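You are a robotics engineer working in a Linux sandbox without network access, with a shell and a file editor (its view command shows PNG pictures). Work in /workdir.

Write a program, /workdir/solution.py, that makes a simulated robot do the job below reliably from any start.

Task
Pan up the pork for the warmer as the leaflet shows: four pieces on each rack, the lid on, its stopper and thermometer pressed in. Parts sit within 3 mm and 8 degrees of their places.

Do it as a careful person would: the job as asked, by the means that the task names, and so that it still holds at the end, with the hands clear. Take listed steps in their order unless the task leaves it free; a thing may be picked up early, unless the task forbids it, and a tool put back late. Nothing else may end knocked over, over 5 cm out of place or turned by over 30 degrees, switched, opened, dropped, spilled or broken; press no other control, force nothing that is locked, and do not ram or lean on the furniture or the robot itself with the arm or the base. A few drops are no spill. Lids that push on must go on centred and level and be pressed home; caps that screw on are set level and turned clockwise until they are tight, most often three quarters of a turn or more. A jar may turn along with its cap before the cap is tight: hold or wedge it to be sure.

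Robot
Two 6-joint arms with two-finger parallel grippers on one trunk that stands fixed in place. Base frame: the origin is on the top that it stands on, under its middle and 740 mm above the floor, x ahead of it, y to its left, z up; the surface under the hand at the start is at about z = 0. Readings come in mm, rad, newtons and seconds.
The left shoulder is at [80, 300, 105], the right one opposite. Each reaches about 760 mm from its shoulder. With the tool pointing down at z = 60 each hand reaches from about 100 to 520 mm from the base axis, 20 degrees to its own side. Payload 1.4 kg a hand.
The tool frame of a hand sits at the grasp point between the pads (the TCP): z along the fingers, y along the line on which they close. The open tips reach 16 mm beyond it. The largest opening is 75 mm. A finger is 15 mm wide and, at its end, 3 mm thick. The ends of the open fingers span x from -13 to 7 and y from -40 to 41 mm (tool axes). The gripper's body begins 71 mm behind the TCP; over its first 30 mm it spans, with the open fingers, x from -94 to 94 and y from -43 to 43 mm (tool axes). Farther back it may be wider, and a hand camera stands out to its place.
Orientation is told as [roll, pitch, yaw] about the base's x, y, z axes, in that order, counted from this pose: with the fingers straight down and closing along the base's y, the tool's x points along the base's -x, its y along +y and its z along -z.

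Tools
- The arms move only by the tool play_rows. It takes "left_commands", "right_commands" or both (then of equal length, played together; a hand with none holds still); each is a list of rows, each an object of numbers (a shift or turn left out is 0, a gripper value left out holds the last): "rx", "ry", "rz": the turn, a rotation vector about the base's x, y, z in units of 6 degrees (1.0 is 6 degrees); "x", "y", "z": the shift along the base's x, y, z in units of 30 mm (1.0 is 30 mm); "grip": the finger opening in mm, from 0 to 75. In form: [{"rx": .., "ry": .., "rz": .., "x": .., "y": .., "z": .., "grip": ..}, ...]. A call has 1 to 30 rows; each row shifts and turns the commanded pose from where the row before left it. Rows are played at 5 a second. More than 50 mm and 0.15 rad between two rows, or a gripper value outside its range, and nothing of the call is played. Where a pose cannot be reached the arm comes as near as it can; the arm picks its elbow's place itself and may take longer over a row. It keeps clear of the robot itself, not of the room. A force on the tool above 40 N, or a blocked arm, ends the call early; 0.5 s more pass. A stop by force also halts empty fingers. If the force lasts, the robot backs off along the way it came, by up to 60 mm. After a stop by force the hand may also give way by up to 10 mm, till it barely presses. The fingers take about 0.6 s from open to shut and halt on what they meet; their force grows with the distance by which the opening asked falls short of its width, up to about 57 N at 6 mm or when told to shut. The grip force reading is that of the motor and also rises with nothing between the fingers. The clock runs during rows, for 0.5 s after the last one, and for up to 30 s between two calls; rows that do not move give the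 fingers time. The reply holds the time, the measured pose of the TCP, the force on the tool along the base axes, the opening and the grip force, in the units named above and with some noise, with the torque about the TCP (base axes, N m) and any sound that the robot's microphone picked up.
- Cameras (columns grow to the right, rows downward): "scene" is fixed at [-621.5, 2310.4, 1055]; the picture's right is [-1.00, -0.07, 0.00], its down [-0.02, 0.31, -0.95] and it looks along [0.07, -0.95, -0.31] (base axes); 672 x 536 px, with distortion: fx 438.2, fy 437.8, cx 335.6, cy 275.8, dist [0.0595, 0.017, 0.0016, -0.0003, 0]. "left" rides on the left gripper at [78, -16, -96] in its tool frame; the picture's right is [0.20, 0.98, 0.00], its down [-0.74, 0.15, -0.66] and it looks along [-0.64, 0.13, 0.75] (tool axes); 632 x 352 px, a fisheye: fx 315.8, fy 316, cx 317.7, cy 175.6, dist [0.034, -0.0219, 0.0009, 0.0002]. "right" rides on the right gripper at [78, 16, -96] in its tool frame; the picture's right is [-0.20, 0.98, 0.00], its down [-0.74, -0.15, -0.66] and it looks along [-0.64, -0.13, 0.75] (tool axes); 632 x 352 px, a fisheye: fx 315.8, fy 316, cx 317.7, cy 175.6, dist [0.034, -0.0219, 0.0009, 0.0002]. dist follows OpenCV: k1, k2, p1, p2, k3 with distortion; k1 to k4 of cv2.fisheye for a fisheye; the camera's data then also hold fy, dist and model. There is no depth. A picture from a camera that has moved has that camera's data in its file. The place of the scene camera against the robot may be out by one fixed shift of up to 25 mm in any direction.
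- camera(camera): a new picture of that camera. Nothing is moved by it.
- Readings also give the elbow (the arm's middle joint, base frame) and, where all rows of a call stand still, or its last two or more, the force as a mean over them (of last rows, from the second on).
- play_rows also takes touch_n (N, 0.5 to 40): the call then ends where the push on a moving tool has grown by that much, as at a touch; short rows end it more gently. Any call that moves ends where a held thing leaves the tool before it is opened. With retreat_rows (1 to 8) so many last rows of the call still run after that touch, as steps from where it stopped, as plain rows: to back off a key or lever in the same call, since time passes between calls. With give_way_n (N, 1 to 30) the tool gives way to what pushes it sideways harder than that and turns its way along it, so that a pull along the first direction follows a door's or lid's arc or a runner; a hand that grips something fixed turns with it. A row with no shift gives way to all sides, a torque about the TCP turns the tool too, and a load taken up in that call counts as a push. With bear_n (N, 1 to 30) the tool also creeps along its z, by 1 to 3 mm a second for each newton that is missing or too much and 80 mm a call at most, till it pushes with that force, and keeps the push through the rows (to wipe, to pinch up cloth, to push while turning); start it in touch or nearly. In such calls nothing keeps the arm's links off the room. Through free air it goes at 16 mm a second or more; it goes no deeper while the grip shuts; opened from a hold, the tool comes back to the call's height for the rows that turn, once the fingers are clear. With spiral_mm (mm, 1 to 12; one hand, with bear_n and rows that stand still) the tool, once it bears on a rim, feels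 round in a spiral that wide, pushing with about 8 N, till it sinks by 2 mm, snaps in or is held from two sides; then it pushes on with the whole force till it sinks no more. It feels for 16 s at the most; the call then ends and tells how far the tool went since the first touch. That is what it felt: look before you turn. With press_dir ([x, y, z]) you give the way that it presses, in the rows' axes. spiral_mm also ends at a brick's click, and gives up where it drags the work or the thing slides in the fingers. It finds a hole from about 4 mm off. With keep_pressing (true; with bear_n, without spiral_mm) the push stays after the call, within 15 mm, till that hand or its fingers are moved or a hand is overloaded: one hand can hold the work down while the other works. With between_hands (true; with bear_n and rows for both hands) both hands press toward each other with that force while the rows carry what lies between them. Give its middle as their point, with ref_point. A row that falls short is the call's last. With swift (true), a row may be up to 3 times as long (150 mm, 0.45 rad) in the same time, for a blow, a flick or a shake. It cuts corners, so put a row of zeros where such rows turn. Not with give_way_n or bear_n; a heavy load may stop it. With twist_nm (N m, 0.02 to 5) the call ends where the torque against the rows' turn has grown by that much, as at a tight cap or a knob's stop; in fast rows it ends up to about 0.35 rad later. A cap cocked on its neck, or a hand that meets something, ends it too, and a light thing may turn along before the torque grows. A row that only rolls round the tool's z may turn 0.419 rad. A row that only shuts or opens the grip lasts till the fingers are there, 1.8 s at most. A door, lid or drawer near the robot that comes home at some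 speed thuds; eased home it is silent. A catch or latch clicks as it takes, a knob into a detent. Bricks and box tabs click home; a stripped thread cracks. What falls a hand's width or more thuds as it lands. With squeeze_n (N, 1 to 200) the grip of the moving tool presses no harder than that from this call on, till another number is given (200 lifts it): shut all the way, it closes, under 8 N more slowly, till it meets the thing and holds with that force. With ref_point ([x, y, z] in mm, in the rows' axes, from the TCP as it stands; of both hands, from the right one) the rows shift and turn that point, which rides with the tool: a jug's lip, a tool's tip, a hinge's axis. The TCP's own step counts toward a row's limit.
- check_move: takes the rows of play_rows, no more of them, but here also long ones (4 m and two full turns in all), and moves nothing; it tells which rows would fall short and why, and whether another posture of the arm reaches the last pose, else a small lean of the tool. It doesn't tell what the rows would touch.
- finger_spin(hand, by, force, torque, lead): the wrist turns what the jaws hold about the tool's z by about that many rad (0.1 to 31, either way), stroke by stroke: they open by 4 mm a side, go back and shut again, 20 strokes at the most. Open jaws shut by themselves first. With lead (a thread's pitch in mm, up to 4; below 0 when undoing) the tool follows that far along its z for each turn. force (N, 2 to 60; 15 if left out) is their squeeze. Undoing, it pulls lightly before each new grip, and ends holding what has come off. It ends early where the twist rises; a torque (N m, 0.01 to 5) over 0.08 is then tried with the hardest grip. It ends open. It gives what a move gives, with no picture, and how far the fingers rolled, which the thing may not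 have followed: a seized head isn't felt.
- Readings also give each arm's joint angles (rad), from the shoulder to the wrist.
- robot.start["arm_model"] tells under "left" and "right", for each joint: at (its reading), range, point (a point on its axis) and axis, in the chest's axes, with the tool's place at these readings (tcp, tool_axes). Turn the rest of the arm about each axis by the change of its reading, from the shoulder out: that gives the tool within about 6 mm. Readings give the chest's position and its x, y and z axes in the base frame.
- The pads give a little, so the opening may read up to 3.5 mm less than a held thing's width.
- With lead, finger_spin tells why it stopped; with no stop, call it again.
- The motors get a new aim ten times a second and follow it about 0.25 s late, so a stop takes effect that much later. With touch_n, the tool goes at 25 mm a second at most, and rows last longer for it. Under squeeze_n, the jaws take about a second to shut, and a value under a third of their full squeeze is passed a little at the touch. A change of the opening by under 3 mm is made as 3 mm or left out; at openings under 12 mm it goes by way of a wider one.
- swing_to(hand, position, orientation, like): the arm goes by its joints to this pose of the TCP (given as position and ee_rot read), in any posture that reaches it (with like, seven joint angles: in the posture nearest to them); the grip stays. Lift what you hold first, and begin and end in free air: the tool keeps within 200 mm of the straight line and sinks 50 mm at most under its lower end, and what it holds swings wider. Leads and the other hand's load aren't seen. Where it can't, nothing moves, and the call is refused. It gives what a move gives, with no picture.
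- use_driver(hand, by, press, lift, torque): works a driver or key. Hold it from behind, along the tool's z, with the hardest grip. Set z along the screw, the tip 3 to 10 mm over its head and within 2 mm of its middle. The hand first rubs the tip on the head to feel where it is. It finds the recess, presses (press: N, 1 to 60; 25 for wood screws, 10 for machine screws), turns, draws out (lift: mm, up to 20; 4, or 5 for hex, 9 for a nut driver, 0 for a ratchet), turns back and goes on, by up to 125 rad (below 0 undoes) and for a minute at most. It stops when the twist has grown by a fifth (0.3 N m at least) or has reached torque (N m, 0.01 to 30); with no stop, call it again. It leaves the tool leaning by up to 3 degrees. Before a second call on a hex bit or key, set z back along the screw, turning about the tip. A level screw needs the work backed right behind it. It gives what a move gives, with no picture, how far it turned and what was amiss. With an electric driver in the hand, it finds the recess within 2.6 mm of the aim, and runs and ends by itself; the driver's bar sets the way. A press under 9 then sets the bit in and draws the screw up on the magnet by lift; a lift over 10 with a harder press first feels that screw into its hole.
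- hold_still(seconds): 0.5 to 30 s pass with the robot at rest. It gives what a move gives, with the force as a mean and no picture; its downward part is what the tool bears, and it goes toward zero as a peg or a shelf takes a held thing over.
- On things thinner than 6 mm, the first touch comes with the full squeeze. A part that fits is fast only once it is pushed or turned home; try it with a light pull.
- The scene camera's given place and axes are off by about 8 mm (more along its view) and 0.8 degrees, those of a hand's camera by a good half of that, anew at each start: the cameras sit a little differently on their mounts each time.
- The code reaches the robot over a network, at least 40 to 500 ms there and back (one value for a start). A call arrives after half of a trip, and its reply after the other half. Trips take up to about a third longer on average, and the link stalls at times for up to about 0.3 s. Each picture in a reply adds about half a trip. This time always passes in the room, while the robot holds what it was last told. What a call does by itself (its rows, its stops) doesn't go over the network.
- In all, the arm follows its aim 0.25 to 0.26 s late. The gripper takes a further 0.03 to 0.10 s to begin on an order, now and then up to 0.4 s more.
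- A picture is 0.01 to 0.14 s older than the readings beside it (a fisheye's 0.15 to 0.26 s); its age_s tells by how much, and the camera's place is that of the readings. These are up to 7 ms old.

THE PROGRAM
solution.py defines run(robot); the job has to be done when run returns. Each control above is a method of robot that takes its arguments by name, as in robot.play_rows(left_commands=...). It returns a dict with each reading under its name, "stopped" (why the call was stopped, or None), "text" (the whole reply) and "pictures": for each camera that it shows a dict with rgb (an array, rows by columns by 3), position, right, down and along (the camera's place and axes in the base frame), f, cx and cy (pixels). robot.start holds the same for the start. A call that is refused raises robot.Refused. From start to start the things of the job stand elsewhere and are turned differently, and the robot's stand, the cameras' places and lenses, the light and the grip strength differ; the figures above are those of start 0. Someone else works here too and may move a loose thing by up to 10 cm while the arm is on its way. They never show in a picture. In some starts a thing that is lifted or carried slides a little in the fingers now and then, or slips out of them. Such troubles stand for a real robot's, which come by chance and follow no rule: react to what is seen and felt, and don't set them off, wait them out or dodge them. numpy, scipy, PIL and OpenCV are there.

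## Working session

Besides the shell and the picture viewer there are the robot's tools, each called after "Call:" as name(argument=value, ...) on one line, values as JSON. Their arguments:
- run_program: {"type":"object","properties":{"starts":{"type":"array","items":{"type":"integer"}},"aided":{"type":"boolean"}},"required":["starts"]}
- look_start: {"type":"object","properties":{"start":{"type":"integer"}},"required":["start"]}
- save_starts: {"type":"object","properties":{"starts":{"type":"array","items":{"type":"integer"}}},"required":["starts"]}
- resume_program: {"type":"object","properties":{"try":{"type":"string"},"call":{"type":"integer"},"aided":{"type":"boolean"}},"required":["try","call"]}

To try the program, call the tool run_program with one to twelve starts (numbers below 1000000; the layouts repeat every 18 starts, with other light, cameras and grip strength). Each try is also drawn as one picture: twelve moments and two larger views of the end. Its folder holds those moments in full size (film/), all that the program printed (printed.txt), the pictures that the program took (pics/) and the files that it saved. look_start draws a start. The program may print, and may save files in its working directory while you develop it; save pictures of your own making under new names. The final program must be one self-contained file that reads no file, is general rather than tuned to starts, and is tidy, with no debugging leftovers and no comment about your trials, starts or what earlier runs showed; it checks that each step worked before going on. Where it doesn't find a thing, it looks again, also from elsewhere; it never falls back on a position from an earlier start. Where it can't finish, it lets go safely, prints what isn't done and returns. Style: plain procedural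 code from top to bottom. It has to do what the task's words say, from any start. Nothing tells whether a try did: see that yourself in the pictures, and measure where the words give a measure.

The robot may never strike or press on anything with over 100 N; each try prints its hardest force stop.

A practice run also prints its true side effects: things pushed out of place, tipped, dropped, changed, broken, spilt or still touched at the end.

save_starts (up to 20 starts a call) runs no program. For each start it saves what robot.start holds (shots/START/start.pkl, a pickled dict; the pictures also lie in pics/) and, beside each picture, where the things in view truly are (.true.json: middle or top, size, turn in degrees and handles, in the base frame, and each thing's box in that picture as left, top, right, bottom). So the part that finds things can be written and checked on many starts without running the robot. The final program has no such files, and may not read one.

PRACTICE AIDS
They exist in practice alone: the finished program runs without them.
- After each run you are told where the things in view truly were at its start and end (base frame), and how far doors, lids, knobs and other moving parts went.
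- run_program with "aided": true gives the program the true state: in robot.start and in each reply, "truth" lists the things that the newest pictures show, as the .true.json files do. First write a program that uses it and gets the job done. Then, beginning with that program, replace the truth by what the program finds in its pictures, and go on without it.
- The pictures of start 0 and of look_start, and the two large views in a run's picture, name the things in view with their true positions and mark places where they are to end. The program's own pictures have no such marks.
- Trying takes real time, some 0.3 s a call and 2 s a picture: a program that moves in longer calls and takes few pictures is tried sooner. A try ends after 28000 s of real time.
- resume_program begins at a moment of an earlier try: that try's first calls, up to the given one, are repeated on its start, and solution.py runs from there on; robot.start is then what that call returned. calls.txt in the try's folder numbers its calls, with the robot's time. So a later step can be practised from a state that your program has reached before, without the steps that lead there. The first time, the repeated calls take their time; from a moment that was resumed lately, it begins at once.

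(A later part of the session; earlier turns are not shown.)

```bash
cd /workdir; cat src/i_look.py src/l_job.py
```

```text
# ------------------------------------------------------------------ looking

SURVEY = [((-1.4, -0.2, 1.4, 1.4, 1.2, 1.9), 75), ((-1.3, 0.5, 0.7, 1.4, 0.8, 1.9), 75),
          ((-0.5, -0.4, 1.8, 1.4, 0.7, 1.9), 75), ((-0.7, 0.0, 1.4, 1.3, 0.6, 1.9), 0),
          ((0.3, 0.4, 0.8, 1.4, 1.1, 1.9), 0), ((0.3, 0.1, 1.3, 1.2, 0.7, 1.9), 0),
          ((0.3, -0.3, 1.75, 1.4, 1.57, 0.0), 75), ((1.2, -0.6, 2.0, 1.4, 2.6, -1.9), 0),
          ((0.2, -0.2, 1.7, 1.4, 2.5, -1.9), 0), ((-0.6, -0.1, 1.5, 1.4, 2.2, -1.5), 75)]
WANDER = np.array([0.25, 0.25, 0.05, 0.02 * DEG, 0.02 * DEG, 0.1 * DEG])
ASKANCE = np.array(list(product((-0.5, 0.5), (-0.5, 0.5), [0.75])))
PLAY_IN_THE_FINGERS = np.array([1.2, 0.4, 1.2, 1 * DEG, 2.5 * DEG, 1.5 * DEG])


def missing(world):
    return [thing for thing in world.things if thing.pose is None]


def note_table(world):
    """The table reaches at least as far to the sides as the things on it."""
    sides = np.concatenate([carry(thing.pose, hull(thing.kind))[:, 1] for thing in world.things if thing.pose is not None])
    world.table = np.array([(0, sides.min()), (WALL_X - 20, sides.max())])


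def tour(world, stray=0.0):
    """Pictures of the whole table from both hands."""
    views = []
    for arm in (world.arms["right"], world.arms["left"]):
        for posture, opening in SURVEY:
            with suppress(Setback):
                make_room(world, arm)
                travel(world, arm, posture + stray * world.random.uniform(-1, 1, 6), opening)
                views.append(take_view(world, arm))
                if opening:
                    find_camera_mount(arm, views[-1])
    return views


def find_missing(world, views):
    """Search pictures for the things that have no pose; the large ones first, for the others may stand on them."""
    for small in (False, True):
        things = [thing for thing in missing(world) if (thing.kind.name in SMALL) == small]
        if things:
            identify(world, views, things, sight_table(world, views, things))


def survey(world):
    """Find all things and the errors of the arms."""
    for kind in WANTED:
        add_thing(world, kind)
    world.unexplored = [(shift(), np.array([slab(350, 900, 0, 0, 100, 480)]))]
    views = tour(world)
    landmarks = [thing for thing in world.things if thing.kind in (PAN, GRATE, LOW_RACK, TALL_RACK)]
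    candidates = sight_table(world, views, landmarks)
    calibrate(world, landmarks, candidates)
    identify(world, views, landmarks, candidates)
    find_missing(world, views)
    if missing(world):
        find_missing(world, tour(world, 0.1))
    world.unexplored = []
    note_table(world)


def follow(world, view, thing):
    """Search a picture for a thing that is no longer where it was; what it carries goes along."""
    memory, before = remember(world), thing.pose
    height = foot(thing.kind, before)[2]
    floors = {height} if thing.place else {0.0, height * (height > 10)}
    candidates = [sighting for floor in floors for sighting in sightings(world, view, [thing], before[:3, 3], 140, floor)]
    for sighting in sorted(candidates, key=lambda sighting: -sighting.quality):
        if adopt(world, thing, sighting):
            if thing.kind.period == np.pi:
                thing.pose = headed_like(thing.pose, before)
            for rider in riders(world, thing):
                forget(world, rider, thing.pose @ inverse(before) @ rider.pose, NEAR / 2)
            return True
        recall(world, memory)
    return False


def skin_in_sight(world, view, thing):
    """The points of a piece's skin that a picture shows squarely, and which of them look like meat."""
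    samples = carry_edges(thing.pose, thing.kind.skin)
    samples = samples[np.sum(unit(view.camera[:3, 3] - samples[:, :3]) * samples[:, 9:12], 1) > 0.4]
    points = samples[in_sight(view, samples, blinds(world, thing)[0]), :3]
    if len(points) < 0.25 * len(samples):
        return points[:0], np.zeros(0, bool)
    return points, sample(view.images[MEAT], project(carry(inverse(view.camera), points))) > 0.5


def mottle_at(view, points):
    """The pattern of meat at points in the tool frame, scaled so that equal patterns have the product 1."""
    values = sample(view.images[MOTTLE], project(carry(inverse(view.arm.camera), points)))
    return unit(values - values.mean(-1, keepdims=True))


def note_mottle(world, arm, thing):
    """Note how the piece that has just been taken looks; false if there is no meat between the fingers."""
    view = take_view(world, arm)
    points, is_meat = skin_in_sight(world, view, thing)
    thing.marks = carry(inverse(tool_pose(arm)), points[is_meat])
    thing.mottle = mottle_at(view, thing.marks) if is_meat.any() else None
    return is_meat.sum() >= 0.5 * len(points)


def track_grip(view, thing):
    """See by its mottle how a held piece has slid and turned between the fingers."""
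    if thing.mottle is None:
        return False
    best = np.zeros(3)
    for size, counts in ((1, (9, 9, 21)), (0.3, (7, 7, 11)), (0.08, (5, 5, 7))):
        tries = best + size * np.array(list(product(*(np.linspace(-1, 1, count) for count in counts))))
        moves = turn(1, tries[:, 2] * 40 * DEG)
        moves[:, [0, 2], 3] = 12 * tries[:, :2]
        matches = mottle_at(view, carry(moves, thing.marks)) @ thing.mottle
        index = np.argmax(matches - 0.12 * length(tries) ** 2)
        best = tries[index]
    if matches[index] > 0.45:
        thing.grip = moves[index] @ thing.first_grip
        thing.pose = tool_pose(view.arm) @ thing.grip
    return matches[index] > 0.45


def refit_grip(world, view, thing):
    """See how the held thing sits in the fingers; if it is not as it was taken, it has slid."""
    tool = view.camera @ inverse(view.arm.camera)
    expected = tool @ thing.first_grip
    lever = np.kron(np.eye(2), tool[:3, :3])
    lever[:3, 3:] = np.cross(tool[:3, :3].T, expected[:3, 3] - carry(tool, 8 * UP[None])).T
    noise, faint = fit_noise(thing.kind, expected[:3, 3] - view.camera[:3, 3]), thing.kind is THERMOMETER
    for slid, looseness in enumerate((1, np.array([6, 1, 6, 2, 4, 2]))):
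        spread = lever @ np.diag((looseness * PLAY_IN_THE_FINGERS) ** 2) @ lever.T
        found = fit(view, HELD_THERMOMETER if faint else thing.kind, expected, spread + noise, blinds(world, thing))
        if found.score > thing.kind.needed * (0.6 if faint and not slid else 1) and found.surprise < 16:
            if slid or is_exact(thing.kind):
                thing.pose = nudge(expected, spread @ np.linalg.solve(spread + noise, found.step))
                thing.grip = inverse(tool) @ thing.pose
            if slid:
                thing.first_grip = thing.grip
            return True
    return False


def verify(world, view, thing):
    """Whether a picture shows a thing where it is expected, and whether it shows clearly that it has gone."""
    if thing.kind is PORK:
        _, is_meat = skin_in_sight(world, view, thing)
        return is_meat.sum() > 0.6 * len(is_meat), is_meat.sum() < 0.4 * len(is_meat)
    found = (observe if is_exact(thing.kind) else examine)(world, view, thing)
    return found.good, found.share > 0.6 and found.score < 0.4 * thing.kind.needed


def look(world, arm, wanted=None):
    """Take a picture and bring all that it shows up to date; what has clearly gone, or is wanted, is searched for."""
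    view, lost = take_view(world, arm), []
    for thing in sorted(world.things, key=lambda thing: (thing.kind.roughness, thing.kind is PAN)):
        thing.seen = False
        if thing is arm.held:
            thing.seen = track_grip(view, thing) if thing.kind is PORK else refit_grip(world, view, thing)
        elif thing.pose is not None and not thing.covered and length(thing.pose[:3, 3] - view.camera[:3, 3]) < 480:
            loosen(world, thing, WANDER)
            thing.seen, gone = verify(world, view, thing)
            if (gone and not thing.place) or (thing is wanted and not thing.seen and thing.kind is not PORK):
                lost.append(thing)
    for thing in lost:
        thing.seen = follow(world, view, thing)
        thing.checked = False
    return view


def viewpoint(world, points, distance, directions, stray, used):
    """An empty hand and a posture from which it sees some points, from near one of the directions but a new one."""
    centre, offers = points.mean(0), []
    screens = solids(thing for thing in world.things if thing.kind.opaque)
    for arm in [arm for arm in world.arms.values() if not arm.held]:
        wished = unit(world.random.choice(directions, 8000))
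        away = unit(world.random.normal(wished, (stray, stray, 0)))
        cameras = np.tile(np.eye(4), (len(away), 1, 1))
        cameras[:, :3, :3] = Rotation.random(len(away), world.random).as_matrix()
        cameras[:, :3, 3] = centre + away * distance * world.random.uniform(0.9, 1.25, (len(away), 1))
        joints = joints_for(arm, cameras @ inverse(arm.camera))
        good = np.flatnonzero((joint_room(joints) > 0.08) & (np.sum(cameras[:, :3, 2] * away, 1) < -0.6))
        hidden = 1 - in_picture(Record(camera=cameras[good], free=free_pixels(arm)), points).mean(1)
        sight_lines = centre + away[good, None] * np.linspace(60, distance, 12)[:, None]
        costs = 5000 * hidden + length((joints[good] - arm.joints) * LEVERS) + 500 * length(away - wished)[good] ** 2
        costs += sum(800 * np.exp(-(length(away[good] - side) / 0.4) ** 2) for side in used)
        costs += 2000 * (distance_to(screens, sight_lines, 5).min(1) < 5)
        costs += 500 * like_failures(arm, cameras[good] @ inverse(arm.camera)) + 600 * (joints[good, 2] < BENT_ELBOW)
        free = clearance(arm, joints[good], obstacles(world), arm.opening) > MARGIN_ON_THE_WAY
        offers += [(cost, arm, joints[index], away[index]) for cost, index in zip(costs[free], good[free])]
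    if not offers and stray < 0.5:
        return viewpoint(world, points, distance, directions, stray + 0.2, used)
    if not offers:
        raise Setback("no place to look from")
    _, arm, posture, side = min(offers, key=lambda offer: offer[0])
    used.append(side)
    return arm, posture


def surroundings(thing, margin):
    """A grid of points at half a thing's height that reaches beyond it by a margin."""
    half = (np.abs(thing.kind.slabs[:, :2]) + thing.kind.slabs[:, 3:5] + thing.kind.slabs[:, 6:7]).max(0) + margin
    grid = np.array(list(product(np.linspace(-1, 1, 9) * half[0], np.linspace(-1, 1, 5) * half[1], [0])))
    return carry(thing.pose, grid + middle(thing.kind, shift()))


def look_at(world, thing, points, distance, directions=(UP,), stray=0.02, used=None):
    """Go and look at a thing from where these points are in view."""
    arm, posture = viewpoint(world, points, distance, directions, stray, [] if used is None else used)
    make_room(world, arm)
    travel(world, arm, posture)
    return look(world, arm, thing)


def above(thing):
    """The directions from which a thing is measured: pork from over its ends, where their height does not matter,
    and anything else from over its top, even if it has fallen over."""
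    leans = np.outer((-0.2, 0.2), thing.pose[:3, 0]) if thing.kind is PORK else 0.7 * thing.pose[None, :3, 2]
    return unit(UP + leans * [1, 1, 0])


def centre_pork(world, view, thing):
    """Measure a piece from over both ends; the picture at hand serves for one if it was taken from there."""
    centre = middle(PORK, thing.pose)
    towards = unit(view.camera[:3, 3] - centre)
    loosen(world, thing, (3, 3, 0, 0, 0, 0))
    for direction in sorted(above(thing), key=lambda direction: -direction @ towards):
        if length(direction - towards) > 0.08 or length(view.camera[:3, 3] - centre) > 260:
            view = look_at(world, thing, surroundings(thing, 10), 190, [direction])
        if thing.seen:
            measure_pork(world, view, thing)
    if not thing.place:
        thing.pose = at_rest(world, thing, thing.pose)
    note_rest(world, thing)


def inspect(world, thing):
    """Measure a thing from above; if it isn't there, look from several sides and at last on the whole table."""
    near, before, used = 190 if thing.kind.name in SMALL else 280, thing.pose, []
    for margin, distance, stray in ((10, near, 0.02), (30, 240, 0.4), (80, 320, 0.4), (80, 320, 0.4), (80, 320, 0.4)):
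        view = look_at(world, thing, surroundings(thing, margin), distance, above(thing), stray, used)
        if thing.kind is PORK:
            found = examine(world, view, thing)
            thing.seen = (found.good and found.surprise < 10) or follow(world, view, thing) or thing.seen
        if thing.seen:
            break
    else:
        thing.pose = thing.place = None
        return find_missing(world, tour(world, 0.1))
    if thing.kind is PORK:
        centre_pork(world, view, thing)
    if len(thing.kind.rests) > 1 and not thing.snapped:
        second = look_at(world, thing, surroundings(thing, 10), near, ASKANCE + above(thing) * [1, 1, 0], 0.1)
        choose_rest(world, [view, second], thing)
    if thing.kind.twins and not riders(world, thing):
        aim(world, view)
        thing.pose = thing.pose @ best_twin(view, thing.kind, thing.pose, blinds(world, thing))[0]
    if thing.kind is LID and thing.place:
        points = np.vstack([surroundings(thing, 10), surroundings(thing.place.parent, 20)])
        look_at(world, thing, points, 360, ASKANCE @ thing.pose[:3, :3].T, 0.1)
    thing.checked = len(used) == 1 or length((thing.pose - before)[:3, 3]) < 5


# ------------------------------------------------------------------ the job

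LID_SEAT = 55.0
SLOTS = (-104.7, -40.0, 40.0, 104.7)
MOST_SECONDS, MOST_ACTIONS = 2700, 200


def steps_of_the_leaflet(world):
    """The places to fill, step by step."""
    pan, low_rack, tall_rack, lid = (next(thing for thing in world.things if thing.kind is kind)
                                     for kind in (PAN, LOW_RACK, TALL_RACK, LID))

    def place(kind, parent, offset, rise):
        return Record(kind=kind, parent=parent, offset=offset, rise=rise)

    def slots(rack, deck, rise):
        return [place(PORK, rack, shift(x, 0, deck + 1.2) @ turn(2, np.pi / 2), rise) for x in SLOTS]

    return [[place(LOW_RACK, pan, shift(z=PAN_FLOOR), 78)], slots(low_rack, LOW_DECK, 65),
            [place(TALL_RACK, pan, shift(z=PAN_FLOOR), 78)], slots(tall_rack, TALL_DECK, 52),
            [place(LID, pan, shift(z=LID_SEAT), 50)],
            [place(STOPPER, lid, shift(-GROMMET_X, 0, GROMMET_Z - 7.9), 30)],
            [place(THERMOMETER, lid, shift(GROMMET_X, 0, GROMMET_Z - 21.5), 40)]]


def is_off(thing):
    """Whether a placed thing should be taken again; what has snapped in is not."""
    if thing.kind.press:
        return thing.checked and not thing.snapped and (thing.corrections < 2 or misfit(thing)[1] > 2)
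    allowed = np.array([thing.kind.accuracy, max(1.4 * thing.kind.accuracy, 3), 5 * DEG])
    return thing.checked and np.any(misfit(thing) > allowed * (1.2 ** thing.corrections if thing.corrections < 4 else 3))


def advance(world, things, places):
    """Take one step toward getting one of these things to one of these places; false if there is none."""
    plan = next((plan for plan in ways_forward(world, things, places) if np.isfinite(plan.cost)), NO_PLAN)
    unchecked = [thing for thing in things if not thing.checked]
    if plan is NO_PLAN and unchecked:
        inspect(world, unchecked[0])
        return True
    if plan is NO_PLAN:
        plan = cheapest(plan for thing in things for plan in clearing(world, thing))
    if plan is NO_PLAN:
        return False
    if plan.thing.checked:
        attempt(world, plan)
    else:
        inspect(world, plan.thing)
    return True


def work_on(world, places):
    """Do the next thing toward having a thing at each place, inspected and not off; false if nothing can be done."""
    kind, parent = places[0].kind, places[0].parent
    placed = [thing for thing in world.things if thing.place in places]
    empty = [place for place in places if place not in [thing.place for thing in placed]]
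    off, things = [thing for thing in placed if is_off(thing)], loose(world, kind)
    if parent.pose is None or (empty and not things):
        find_missing(world, tour(world, 0.1))
    elif off:
        return advance(world, off[:1], [off[0].place])
    elif empty:
        if kind is LID and things[0].checked:
            choose_lid_heading(world, empty[0])
        return advance(world, things, empty)
    else:
        inspect(world, next(thing for thing in placed if not thing.checked))
    return True


def open_steps(world):
    """The steps that are not done; what is covered, and a rack that carries pork, is left as it is."""
    done = [thing.place for thing in world.things if thing.place and (
        thing.covered or (thing.kind is not LID and riders(world, thing)) or (thing.checked and not is_off(thing)))]
    return [places for places in world.steps if any(place not in done for place in places)]


def assemble(world):
    """Work on the first step that is not done, till all are or nothing more can be done."""
    for _ in range(MOST_ACTIONS):
        try:
            if not open_steps(world) or world.clock > MOST_SECONDS or not work_on(world, open_steps(world)[0]):
                return
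        except Setback as setback:
            print("setback:", setback)


def run(robot):
    world = new_world(robot)
    survey(world)
    world.steps = steps_of_the_leaflet(world)
    assemble(world)
    for places in open_steps(world):
        print(f"not done: {places[0].kind.name} on the {places[0].parent.kind.name}")
    for arm in world.arms.values():
        with suppress(Setback):
            make_room(world, arm)
```

```bash
cd /workdir; cat src/j_plan.py
```

```text
# ------------------------------------------------------------------ grasps and plans

BACKED_OFF = shift(15, 0, -65)
FIRST_LIFT, MOST_SAG = 45.0, 41.0
NO_PLAN = Record(cost=np.inf)
PARKED_ARM = np.array([slab(125, 125, 125, 0, 350)])


def grasp_family(points, tip_depth, jaws, pitches, tilts=(0, 1, 1), yaws=(0,), leeway=0, frame=shift()):
    """Grasps round each (x, z, cost) point in a frame of a thing, which the finger tips pass by tip_depth.

    jaws are the openings before and in the grip.  The hand pitches about the line on which it closes and
    tilts across it; both are given in degrees as the largest angle, the step, and the angle that counts as
    one unit of cost.  Gaps may be leeway mm tighter than usual.
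    """
    poses, costs = [], []
    pitch_range, tilt_range = (np.arange(-most, most + 1, step) for most, step, _ in (pitches, tilts))
    for (x, z, cost), yaw, pitch, tilt in product(points, yaws, pitch_range, tilt_range):
        beyond = np.clip((tip_depth - 6 * abs(np.sin(pitch * DEG))) / np.cos(pitch * DEG), 3.5, 14)
        attitude = turn(2, yaw * DEG) @ turn(0, tilt * DEG) @ turn(1, pitch * DEG) @ FINGERS_DOWN
        poses.append(frame @ shift(x, 0, z) @ attitude @ shift(z=beyond - 16))
        costs.append(cost + (pitch / pitches[2]) ** 2 + abs(tilt) / tilts[2])
    return Record(poses=np.array(poses), costs=np.array(costs), opening=jaws[0], width=jaws[1], leeway=leeway)


def tab_grasps(deck):
    return (grasp_family([(0, deck + 22, 0)], 12, (36, 4), (48, 4, 40), yaws=[90]),
            grasp_family([(0, deck + 24, 10)], 10, (24, 4), (56, 2, 40), (6, 6, 3), yaws=[90], leeway=3))


def set_handling(kind, *families, alike=2, squeeze=200, sway=12 * DEG, engages=8, press=0, accuracy=1.4,
                 relay_cost=2.5, laid=None):
    """How a kind is held, the usual grasps first; it is alike in so many headings and may sway so far on the way.

    It meets its place from the height engages, is pressed in with press newtons and has to sit within accuracy.
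    Putting it down on the way costs relay_cost; it is then let go at one of the tilts laid.
    """
    vars(kind).update(families=families, turns=turn(2, np.arange(alike) * 2 * np.pi / alike), squeeze=squeeze,
                      sway=sway, engages=engages, press=press, accuracy=accuracy, relay_cost=relay_cost,
                      laid=[tipped(kind.bodies, degrees) for degrees in laid] if laid else [shift()])


set_handling(PORK, grasp_family([(0, 20, 0)], 10.5, (56, 42), (50, 10, 40), (10, 10, 8)),
             grasp_family([(0, 20, 4), (0, 26, 4.5), (0, 30, 6), (-15, 26, 6), (15, 26, 6)], 10.5, (50, 42),
                          (50, 10, 40), (30, 10, 12)),
             grasp_family([(0, 22, 12), (0, 26, 12)], 7, (49, 42), (40, 20, 40), (45, 15, 30), leeway=3),
             squeeze=25, sway=np.pi)
TIPPING = grasp_family([(0, PORK_AXIS, 0)], 7, (55, 42), (30, 10, 25), (43, 86, 60), leeway=1.5)
TIPPING_ANGLE = 65 * DEG
set_handling(LOW_RACK, *tab_grasps(LOW_DECK))
set_handling(TALL_RACK, *tab_grasps(TALL_DECK))
set_handling(LID, grasp_family([(0, HANDLE_Z, 0)], 14, (44, 12), (49, 7, 50), (49, 7, 60), yaws=[0, 180]),
             grasp_family([(0, HANDLE_Z, 10)], 12, (32, 12), (52, 8, 50), (52, 8, 60), yaws=[0, 180], leeway=2),
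             alike=1, engages=14, accuracy=3.2)
set_handling(STOPPER, grasp_family([(0, 21, 0)], 7, (31, 16), (56, 4, 30)),
             grasp_family([(0, 22, 4)], 6, (26, 16), (60, 4, 30), leeway=3),
             grasp_family([(0, 22, 8)], 6, (31, 16), (120, 8, 60), leeway=2),
             alike=36, sway=np.pi, engages=12, press=22, relay_cost=4, laid=(0, 62))
set_handling(THERMOMETER, grasp_family([(0, 32, 0), (0, 35, 1)], 5, (58, 42), (56, 4, 40)),
             grasp_family([(0, 32, 4)], 8, (58, 42), (56, 4, 40), (16, 8, 8)),
             grasp_family([(0, 14, 6)], 5, (36, 12), (0, 1, 1), (30, 15, 5), yaws=[0, 180],
                          frame=shift(z=33) @ turn(0, np.pi / 2)),
             grasp_family([(0, 33, 10)], 6, (51, 42), (60, 4, 40), (8, 8, 8), leeway=3),
             alike=36, sway=np.pi, engages=25, press=18, relay_cost=8, laid=(56,))


def pose_of(place):
    return place.parent.pose @ place.offset if place.parent else place.offset


def stroke_costs(arm, strokes, around, opening, wanted, leeway):
    """What tight joints and tight gaps make strokes of four tool poses cost; infinite where they can't be made."""
    costs = np.full(wanted.shape, np.inf)
    joints = joints_for(arm, strokes[wanted])
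    room, gap = joint_room(joints).min(1), np.zeros(len(joints))
    reached = room > 0.05 - leeway / 100
    gap[reached] = clearance(arm, joints[reached].reshape(-1, 6), around, opening).reshape(-1, 4).min(1)
    tightness = (4 * np.maximum(0.25 - room, 0) + 10 * np.maximum(0.65 - joints[..., 2].min(1), 0)
                 + 0.15 * np.maximum(7 - gap, 0) + np.maximum(-gap, 0))
    costs[wanted] = np.where(reached & (gap > 0.5 - leeway), tightness, np.inf)
    return costs


def stroke(pose, step):
    return np.array([nudge(pose, share * step) for share in np.linspace(0, 1, 4)])


def force_costs(arm, tools, push, opening):
    """What a push, or a pull if negative, costs: the more the wrist yields the more, and much if it can't be commanded."""
    joints = joints_for(arm, tools)
    aims = braced(arm, joints, push + weight(arm))
    here, there = (links(arm.hand, angles)[..., 6, :3, 3] for angles in (joints, aims))
    possible = can_be_commanded(arm, aims, opening) & (there[..., 2] - here[..., 2] < MOST_SAG)
    return 3 * length(aims - joints) + 5 * ~possible


def ways_up(arm, kind, pose, around, rise):
    """The strokes by which a thing may leave a pose, each with its cost and the cheapest first.

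    With a rise it must go straight up by so much, and may tip a little where the wrist can't keep it level.
    Without, it may go aslant, toward the arm or out from under something.
    """
    inward, across = unit(np.array([(mount(arm.hand) - pose)[:3, 3], pose[:3, 1]]) * [1, 1, 0])
    if rise:
        return [(tip / 4, stroke(pose, np.r_[rise * (1 + tip / 60) * UP, tip * DEG * np.cross(UP, inward)])) for tip in (0, 7, 12)]
    ways, points = [], hull(kind)
    for slant in (np.zeros(3), 0.4 * inward, 0.9 * inward, 0.5 * across, -0.5 * across):
        poses = stroke(pose, np.r_[FIRST_LIFT * (UP + slant), 0, 0, 0])
        gap = distance_to(around, carry(poses[1:], points), 4).min()
        if gap > 3 or not slant.any():
            ways.append((length(slant) + np.clip(1 - gap, 0, 2), poses))
    return sorted(ways, key=lambda way: way[0])


def access(world, arm, thing, pose, family, place=None, useful=True):
    """Per useful grasp, the best way to take a thing that has this pose, or to set it down there if that is a place."""
    kind, around = thing.kind, obstacles(world, thing) + [(mount(other_arm(world, arm).hand), PARKED_ARM)]
    turns, grasps, leeway = kind.turns, family.poses, family.leeway
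    tools = pose @ turns[:, None] @ grasps
    balls = hand_balls(arm, family.opening)
    fits = useful & (distance_to([(shift(), kind.slabs)], carry(grasps, balls[:, 1:4]), 20) > balls[:, 4] - 3 * leeway).all(1)
    backing = tools[:, :, None] @ stroke(shift(), difference(BACKED_OFF, shift()))
    costs = stroke_costs(arm, backing, around, family.opening, np.tile(fits, (len(turns), 1)), leeway)
    reached, push = np.isfinite(costs), kind.press if place and place.parent and kind.press else -9.81 * kind.mass
    costs[reached] += 2 * like_failures(arm, tools[reached]) + force_costs(arm, tools[reached], push, family.width)
    lifts, lift_costs = np.zeros(costs.shape + (4, 4)), np.full(costs.shape, np.inf)
    for cost, poses in ways_up(arm, kind, pose, around, place and place.rise):
        wanted, lift = np.isfinite(costs) & np.isinf(lift_costs), poses @ inverse(pose)
        lifts[wanted] = lift[-1]
        lift_costs[wanted] = cost + stroke_costs(arm, lift @ tools[:, :, None], around, family.width, wanted, leeway)[wanted]
    best = (costs + lift_costs).argmin(0), np.arange(len(grasps))
    return Record(family=family, costs=(costs + lift_costs)[best], turns=turns[best[0]], lifts=lifts[best],
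                  joints=np.nan_to_num(solve_joints(arm.hand, tools[best])))


def transfer(arm, thing, place, taking, giving):
    family = taking.family
    costs = family.costs + taking.costs + giving.costs + np.sum((giving.joints - taking.joints)[:, 3:] ** 2, 1) / 12
    best = costs.argmin()
    return Record(arm=arm, thing=thing, place=place, cost=costs[best], lift=taking.lifts[best], family=family,
                  grasp=taking.turns[best] @ family.poses[best], roll=0.0)


def possible_grasps(ways):
    return np.isfinite([way.costs for way in ways]).any(0)


def is_possible(way):
    return np.isfinite(way.costs).any()


def loose(world, kind):
    return [thing for thing in world.things if thing.kind is kind and not thing.place and thing.pose is not None]


def cheapest(plans):
    return min(plans, key=lambda plan: plan.cost, default=NO_PLAN)


def free_spots(world, thing):
    """Places on the grate or the table where a thing would lie free, those between the arms first; some need room to roll."""
    kind, around, points = thing.kind, obstacles(world, thing), hull(thing.kind)
    grates = [inverse(grate.pose) for grate in loose(world, GRATE) if kind is PORK]
    draws = world.random.uniform((90, -300, 0), (560, 620, 2 * np.pi), (3000, 3))
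    draws = draws[np.argsort(np.hypot(draws[:, 0] - 280, draws[:, 1]) * world.random.uniform(1, 3, len(draws)))]
    for room, (x, y, yaw) in product((45, 30, 15) if suspected_roll(thing) or len(kind.rests) > 1 else (15,), draws):
        pose = shift(x, y) @ turn(2, yaw) @ world.random.choice(kind.laid)
        footprint = carry(pose, points)
        on_grate = any(np.all(np.abs(carry(grate, footprint)[:, :2]) + room < (161, 143)) for grate in grates)
        on_table = np.all((footprint[:, :2] > world.table[0]) & (footprint[:, :2] < world.table[1]))
        others = [solid for solid in around if solid is not TABLE and not (on_grate and solid[1] is GRATE.slabs)]
        pose[2, 3] += GRATE_TOP * on_grate
        if on_table and distance_to(others, carry(pose, points), room).min() > room:
            yield Record(kind=kind, parent=None, offset=pose, rise=30)


def relays(world, thing, places, family, roll=0.0):
    """Plans that bring a thing to a free spot from which an arm can take it on to one of the places, and undo a roll."""
    arms, plans = list(world.arms.values()), []
    taking = {arm: access(world, arm, thing, thing.pose @ rolled(roll), family) for arm in arms}
    if not any(map(is_possible, taking.values())):
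        return []
    for later in thing.kind.families:
        giving = {arm: [access(world, arm, thing, pose_of(place), later, place) for place in places] for arm in arms}
        if any(possible_grasps(ways).any() for ways in giving.values()):
            break
    for spot in islice(free_spots(world, thing), 60):
        there = {arm: access(world, arm, thing, spot.offset, later, useful=possible_grasps(giving[arm])) for arm in arms}
        onward = cheapest(transfer(arm, thing, place, there[arm], way) for arm in arms for place, way in zip(places, giving[arm]))
        if np.isfinite(onward.cost):
            spot.offset[2, 3] += 8 if roll else 0
            there = {arm: access(world, arm, thing, spot.offset, family, spot, possible_grasps([taking[arm]])) for arm in arms}
            plan = cheapest(transfer(arm, thing, spot, taking[arm], there[arm]) for arm in arms)
            plan.cost = thing.kind.relay_cost + plan.cost / 3 + onward.cost + 0.5 * (spot.offset[2, 3] < GRATE_TOP)
            plan.grasp, plan.roll = rolled(roll) @ plan.grasp, roll
            plans += [plan] * int(np.isfinite(plan.cost))
        if len(plans) == 10:
            break
    return plans


def choose_transfer(world, things, places):
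    """The best way to get one of these things to one of these places, or to a spot on the way there."""
    kind, plans = things[0].kind, []
    for family in kind.families:
        if cheapest(plans).cost < family.costs.min() + 2.5:
            break
        effort = dict.fromkeys(things, np.inf)
        for arm in world.arms.values():
            taking = {thing: access(world, arm, thing, thing.pose, family) for thing in things}
            effort = {thing: min(effort[thing], (family.costs + taking[thing].costs).min()) for thing in things}
            for place in places:
                giving = access(world, arm, things[0], pose_of(place), family, place, possible_grasps(taking.values()))
                plans += [transfer(arm, thing, place, taking[thing], giving) for thing in things]
        if cheapest(plans).cost > family.costs.min() + kind.relay_cost + 1:
            plans += relays(world, min(things, key=effort.get), places, family)
    return cheapest(plans)


def clearing(world, thing):
    """Plans that take the loose part which lies closest to a thing out of the way."""
    points = carry(thing.pose, hull(thing.kind))
    gaps = {(other, place): distance_to(solids([other]), points, 80).min() for step in world.steps for place in step[:1]
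            for other in loose(world, place.kind) if other is not thing and place.parent.pose is not None}
    return [plan for other, place in sorted(gaps, key=gaps.get)[:1] if gaps[other, place] < 80
            for plan in relays(world, other, [place], other.kind.families[0])]


def ways_forward(world, things, places):
    """Plans toward getting one of these things to one of these places: for upright ones first, then for rolled ones."""
    upright = [thing for thing in things if not suspected_roll(thing)]
    for choice in filter(None, ([thing for thing in upright if thing.checked], [thing for thing in upright if not thing.checked])):
        yield choose_transfer(world, choice, places)
    doubtful = [thing for thing in things if suspected_roll(thing)]
    for thing in doubtful:
        yield cheapest(relays(world, thing, places, TIPPING, suspected_roll(thing) * TIPPING_ANGLE))
    for family, thing in product(PORK.families, doubtful):
        yield cheapest(relays(world, thing, places, family))


def choose_lid_heading(world, seat):
    """The lid fits either way round: take the way in which it and then its fittings are easiest to put on."""
    places, costs = [seat] + [step[0] for step in world.steps if step[0].parent.kind is LID], []
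    for offset in (seat.offset, seat.offset @ turn(2, np.pi)):
        memory, seat.offset, total = remember(world), offset, 0.0
        for place in places:
            for thing in loose(world, place.kind):
                total += min(choose_transfer(world, [thing], [place]).cost, 100)
                thing.pose = pose_of(place)
        recall(world, memory)
        costs.append(total)
    if costs[0] < costs[1]:
        seat.offset = seat.offset @ turn(2, np.pi)
```

```bash
cd /workdir; cat src/k_handle.py; cat dev/s1.py dev/s2.py dev/s3.py
```

```text
# ------------------------------------------------------------------ taking and setting down

SET_DOWN = np.array([2.5, 2.5, 2.0, 1.5 * DEG, 1.5 * DEG, 3 * DEG])
HOPS = [(0, 0)] + [(radius * np.cos(angle), radius * np.sin(angle)) for radius, count in ((1.8, 5), (3.3, 8))
                   for angle in np.arange(count) * 6 * np.pi / count]


def goal_of(thing, place):
    """Of the poses that are right at a place, the one that heads most nearly as the thing does."""
    goals = pose_of(place) @ thing.kind.turns
    return goals[np.argmax(goals[:, :3, 0] @ thing.pose[:3, 0])]


def misfit(thing):
    """How far a thing is from its place: sideways, in height and in angle."""
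    step = difference(thing.pose, goal_of(thing, thing.place))
    return np.array([length(step[:2]), abs(step[2]), length(step[3:5] if thing.kind.period == 0 else step[3:])])


def grasp(world, plan):
    """Close the fingers on a thing and take up its weight; false if it did not lie as the plan had it."""
    arm, thing, planned = plan.arm, plan.thing, plan.thing.pose
    kind, suspicion, arm.family = thing.kind, suspected_roll(thing), plan.family
    make_room(world, arm)
    travel(world, arm, joints_for(arm, planned @ plan.grasp @ BACKED_OFF), plan.family.opening)
    loosen(world, thing, WANDER * 2)
    look(world, arm, thing)
    if not thing.seen:
        raise Setback(f"the {kind.name} is not seen before the hand")
    change = difference(thing.pose @ plan.grasp, planned @ plan.grasp)
    if not thing.checked or length(change[:3]) > 9 or length(change[3:]) > 10 * DEG:
        return False
    slide(world, arm, thing.pose @ plan.grasp @ shift(0, 0, -30))
    slide(world, arm, thing.pose @ plan.grasp, 8, touch_n=20)
    if is_exact(kind):
        look(world, arm)
    if not thing.checked or not settle(world, arm, thing.pose @ plan.grasp, 1.2):
        raise Setback(f"the fingers did not get round the {kind.name}")
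    grip(world, arm, 0, kind.squeeze)
    if not has_grip(arm):
        raise Setback(f"the fingers closed to {arm.opening:.0f} mm on the {kind.name}")
    if kind is PORK:
        note_pinch(arm, thing)
    if suspected_roll(thing) != suspicion:
        grip(world, arm, plan.family.opening)
        back_off(world, arm)
        loosen(world, thing, SET_DOWN)
        thing.checked = False
        return False
    miss = difference(inverse(tool_pose(arm)) @ thing.pose @ plan.grasp, np.eye(4))
    thing.grip = thing.first_grip = nudge(np.eye(4), miss * [1, 0, 1, 0, 1, 0]) @ inverse(plan.grasp) @ rolled(plan.roll)
    move(world, thing, tool_pose(arm) @ thing.grip)
    if kind is PORK and not note_mottle(world, arm, thing):
        raise Setback("the pork is not seen between the fingers")
    arm.held, thing.place, thing.handled = thing, None, True
    take_weight(world, arm)
    return True


def way_in(world, arm, place):
    """How the thing, as it is held, can come down onto a place."""
    as_held = Record(poses=inverse(arm.held.grip)[None], opening=arm.family.opening, width=arm.family.width, leeway=4)
    return access(world, arm, arm.held, pose_of(place), as_held, place)


def bring(world, arm, place):
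    """Carry the held thing to above a place, and on if the place is seen to have moved."""
    thing = arm.held
    for _ in range(3):
        expected, way = pose_of(place), way_in(world, arm, place)
        if not is_possible(way):
            raise Setback(f"the {thing.kind.name} can't be set down as it is held")
        travel(world, arm, joints_for(arm, way.lifts[0] @ expected @ way.turns[0] @ inverse(thing.grip)))
        look(world, arm, place.parent if place.parent and place.parent.kind in (PAN, LID) else None)
        if length(pose_of(place)[:3, 3] - expected[:3, 3]) < 10:
            return settle(world, arm, way.lifts[0] @ goal_of(thing, place) @ inverse(thing.grip), 2.5)
    raise Setback(f"the place of the {thing.kind.name} keeps moving")


def tool_over(thing, place, x, y, height):
    """The pose of the tool that holds a thing so far from its place."""
    return shift(x, y, height) @ goal_of(thing, place) @ inverse(thing.grip)


def find_hole(world, arm, place):
    """Set the tip of the held thermometer down lightly at one point after another till it sinks into its hole."""
    thing = arm.held
    for x, y in HOPS:
        settle(world, arm, tool_over(thing, place, x, y, thing.kind.engages))
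        step = slide(world, arm, tool_over(thing, place, x, y, 11), 5)
        height = thing.pose[2, 3] - pose_of(place)[2, 3]
        if height < 17:
            return slide(world, arm, shift(z=5 - height) @ tool_pose(arm), 5)
        play(world, arm, [-step / 3] * 3)
    raise Setback("the thermometer missed its hole")


def lower(world, arm, place):
    """Lower the held thing onto a place, or press it in; at a free spot it may land wherever it touches."""
    thing, kind = arm.held, arm.held.kind
    slide(world, arm, tool_over(thing, place, 0, 0, kind.engages), 10, touch_n=20)
    look(world, arm)
    if not settle(world, arm, tool_over(thing, place, 0, 0, kind.engages)):
        if place.parent:
            raise Setback(f"the {kind.name} meets something above its place")
    elif kind.press and place.parent:
        place.parent.checked = False
        if kind is THERMOMETER:
            find_hole(world, arm, place)
        else:
            slide(world, arm, tool_over(thing, place, 0, 0, 1), 5)
        thing.snapped = press(world, arm, 1.5 * kind.press)
    else:
        slide(world, arm, tool_over(thing, place, 0, 0, 1), 5)
        settle(world, arm, tool_over(thing, place, 0, 0, 1))


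def back_off(world, arm):
    """Draw the hand back from its work, as far as the arm can."""
    tool = tool_pose(arm)
    with suppress(Setback):
        slide(world, arm, tool @ shift(0, 0, -25), 10)
        slide(world, arm, tool @ BACKED_OFF)


def release(world, arm, place):
    """Let go of the held thing at a place, draw back and look at it."""
    thing, arm.held = arm.held, None
    forget(world, thing, lying_like(goal_of(thing, place), thing.pose), SET_DOWN)
    if place.parent and thing.kind in (TALL_RACK, LID):
        for other in world.things:
            other.covered = other.place is not None and other not in riders(world, thing)
    thing.place, thing.lay = place if place.parent else None, thing.pose[:3, 3]
    grip(world, arm, arm.family.opening)
    back_off(world, arm)
    look(world, arm, thing)


def still_holds(world, arm):
    note(world, world.robot.hold_still(seconds=0.5))
    return arm.held and has_grip(arm)


def set_down(world, plan, close_by):
    """Put the held thing at its place or, if that fails, at some free spot."""
    arm, thing = plan.arm, plan.thing
    spots = (spot for spot in islice(free_spots(world, thing), 200) if is_possible(way_in(world, arm, spot)))
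    for place in chain([plan.place] * 2, islice(spots, 5)):
        before = tool_pose(arm)
        try:
            if not close_by:
                bring(world, arm, place)
            lower(world, arm, place)
        except Setback as setback:
            print("setback:", setback)
            close_by = False
            if not still_holds(world, arm):
                raise
            if length((tool_pose(arm) - before)[:3, 3]) > 3:
                arm.failures.append(tool_pose(arm))
                with suppress(Setback):
                    slide(world, arm, shift(z=30) @ tool_pose(arm))
        else:
            return release(world, arm, place)
    raise Setback(f"no spot for the {thing.kind.name}")


def carry_out(world, plan):
    """Take a thing to a place; one that is nearly there is only lifted a little."""
    arm, thing = plan.arm, plan.thing
    close_by = thing.place is plan.place and np.all(misfit(thing) < (10, 8, 12 * DEG))
    if grasp(world, plan):
        thing.corrections += close_by
        if not close_by:
            slide(world, arm, plan.lift @ tool_pose(arm), 12)
        set_down(world, plan, close_by)
        odds = roll_odds(thing)
        if plan.roll or not thing.seen:
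            inspect(world, thing)
        if plan.roll:
            thing.odds = odds_after_tipping(odds, plan.roll)


def touch_down(world, arm):
    """Lower the hand until what it holds rests on something."""
    with suppress(Setback):
        while settle(world, arm, shift(z=-12) @ tool_pose(arm), 4):
            pass


def landed(world, thing):
    """The level pose in which a thing comes to stand when it falls straight down."""
    level, heights = lying_like(shift(), thing.pose), np.arange(0, max(thing.pose[2, 3], 0) + 10, 2.0)
    gaps = distance_to(supports(world, thing), carry(level, hull(thing.kind))[:, None] + np.outer(heights, UP), 1).min(0)
    return shift(z=np.max(heights * (gaps < 0.5))) @ level


def recover(world, plan):
    """Let go after a setback, draw the hand back and find the thing again."""
    arm, thing = plan.arm, plan.thing
    arm.failures.append(tool_pose(arm))
    if arm.held:
        if still_holds(world, arm):
            touch_down(world, arm)
        elif thing.kind is PORK:
            tumble(thing, 0.4)
        arm.held = None
        forget(world, thing, landed(world, thing), NEAR)
    if thing.pose is not None:
        with suppress(Setback):
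            grip(world, arm, plan.family.opening)
        if distance_to(obstacles(world), tool_pose(arm)[None, :3, 3], 30)[0] < 30:
            back_off(world, arm)
        loosen(world, thing, SET_DOWN)
        inspect(world, thing)


def attempt(world, plan):
    try:
        carry_out(world, plan)
    except Setback as setback:
        print("setback:", setback)
        recover(world, plan)


# dataset of pairs of measuring views
from snap import *
import snap as S,sys,re,glob
out=[]
for p in sorted(glob.glob('/workdir/runs/'+sys.argv[1]+'*')):
    run=os.path.basename(p);L=open(p+'/dev.txt').read().split('\n');pend=[];jobs=[]
    for l in L:
        if 'MEASURE' in l: pend.append(int(l.split()[0][1:]))
        m=re.search(r'INSPECT pork (\d+)',l)
        if m:
            if len(pend)==2: jobs.append((pend,int(m[1])))
            pend=[]
    for cs,i in jobs:
        V=[]
        for c in cs:
            w,arm,rgb,T=snap(run,c);t=w.things[i];v=look(w,arm);aim(w,v);V.append((v.camera,snaps(run)[c][2],arm.hand,arm.opening,arm.camera))
        u=true_of(w,t,T)
        if u is None: continue
        pose=t.pose if t.place else at_rest(w,t,t.pose)
        out.append(dict(run=run,c=cs,i=i,V=V,pose=pose,tilt=u['tilt'],yaw=u['yaw']-heading(w.gauge@t.pose)/DEG,placed=bool(t.place),ft=u['foot_top_z'],size=u['size']))
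    S._R.clear();print(run,len(out),flush=True)
pickle.dump(out,open(sys.argv[2],'wb'))
from lib import *
import collections
D=pickle.load(open('/tmp/s1a.pkl','rb'))+pickle.load(open('/tmp/s1b.pkl','rb'))
if __name__=='__main__':
    print(sorted(collections.Counter(d['tilt'] for d in D).items()))
    for d in D:
        if d['tilt']>30: print(d['run'],d['c'],d['i'],d['tilt'],round(d['yaw']),d['ft'],d['size'],[(inverse(d['pose'])@v[0])[:3,3].round() for v in d['V']],[v[2] for v in d['V']])
from s2 import *
from scipy.ndimage import uniform_filter
import sys
def chan(rgb,a=.8,b=4):
    rgb=np.float32(rgb);m=np.log(np.maximum(rgb@np.float32([1,0,-.7]),0)+15);return blur(m,a)-blur(m,b)
def load(d):
    if 'rgb' not in d: d['rgb']=[cv2.imread(v[1])[...,::-1].copy() for v in d['V']]
    return d['rgb']
X,Y,Z=np.arange(-36,36.1,1),np.arange(-24,24.1,1),np.arange(12,54.1,1.)
GR=np.stack(np.meshgrid(Z,X,Y,indexing='ij'),-1)[...,[1,2,0]]
def volume(d,k,im,dy=0,pose=None):
    P=(d['pose'] if pose is None else pose)@shift(0,dy);return sample(im,project(carry(inverse(d['V'][k][0])@P,GR.reshape(len(Z),-1,3)))).reshape(GR.shape[:3])
def ncc(a,b,w=(1,13,5)):
    f=lambda v:uniform_filter(v,w);return f(a*b)/np.sqrt(f(a*a)*f(b*b)+1e-7)
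def stereo(d,**k):
    ims=[chan(r,**k) for r in load(d)];A=volume(d,0,ims[0]);best=None
    B=volume(d,1,ims[1])
    def sc(dy): return ncc(A,np.roll(B,dy,2)).max(0)[:,10:-10].mean()
    dys=np.arange(-4,5);s=np.array([sc(dy) for dy in dys]);i=np.clip(s.argmax(),1,7);dy=dys[i]+.5*(s[i-1]-s[i+1])/(s[i-1]-2*s[i]+s[i+1])
    return ncc(volume(d,0,ims[0],dy/2),volume(d,1,ims[1],-dy/2)),dy,s.max()
def panel(d):
    C,dy,s=stereo(d);P=C[:,8:-8].mean(1)[::-1];p=cv2.applyColorMap(np.uint8(np.clip(P/.9,0,1)*255),cv2.COLORMAP_JET);p=cv2.resize(p,None,fx=3,fy=3,interpolation=0)
    g=ground((0,0),56,30,1/3)[:,95:-94];px=project(carry(inverse(d['V'][0][0])@d['pose'],g));im=np.dstack([sample(np.float32(d['rgb'][0][...,k]),px) for k in (2,1,0)]);im=np.uint8(255*(im/255)**.6)[::2]
    H=uniform_filter(C,(1,5,3)).argmax(0);h=cv2.resize(cv2.applyColorMap(np.uint8(np.clip(H/42,0,1)*255),cv2.COLORMAP_TURBO),(147,110),interpolation=0)
    o=np.vstack([im,h,p]);cv2.putText(o,f"{d['run'][-2:]}/{d['i']} T{d['tilt']} {dy:.1f} {s:.2f}",(2,12),0,.42,(0,255,255),1);return o
if __name__=='__main__':
    seen=set();R=[]
    for d in sorted(D,key=lambda d:-d['tilt']):
        k=(d['run'],d['i'],d['tilt'])
        if d['tilt']>30 and sum(1 for e in R if (e['run'],e['i'],e['tilt'])==k)<2: R.append(d)
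    U=[d for d in D if d['tilt']==0][::22]
    grid([panel(d) for d in (R+U)[:39]],13)
```

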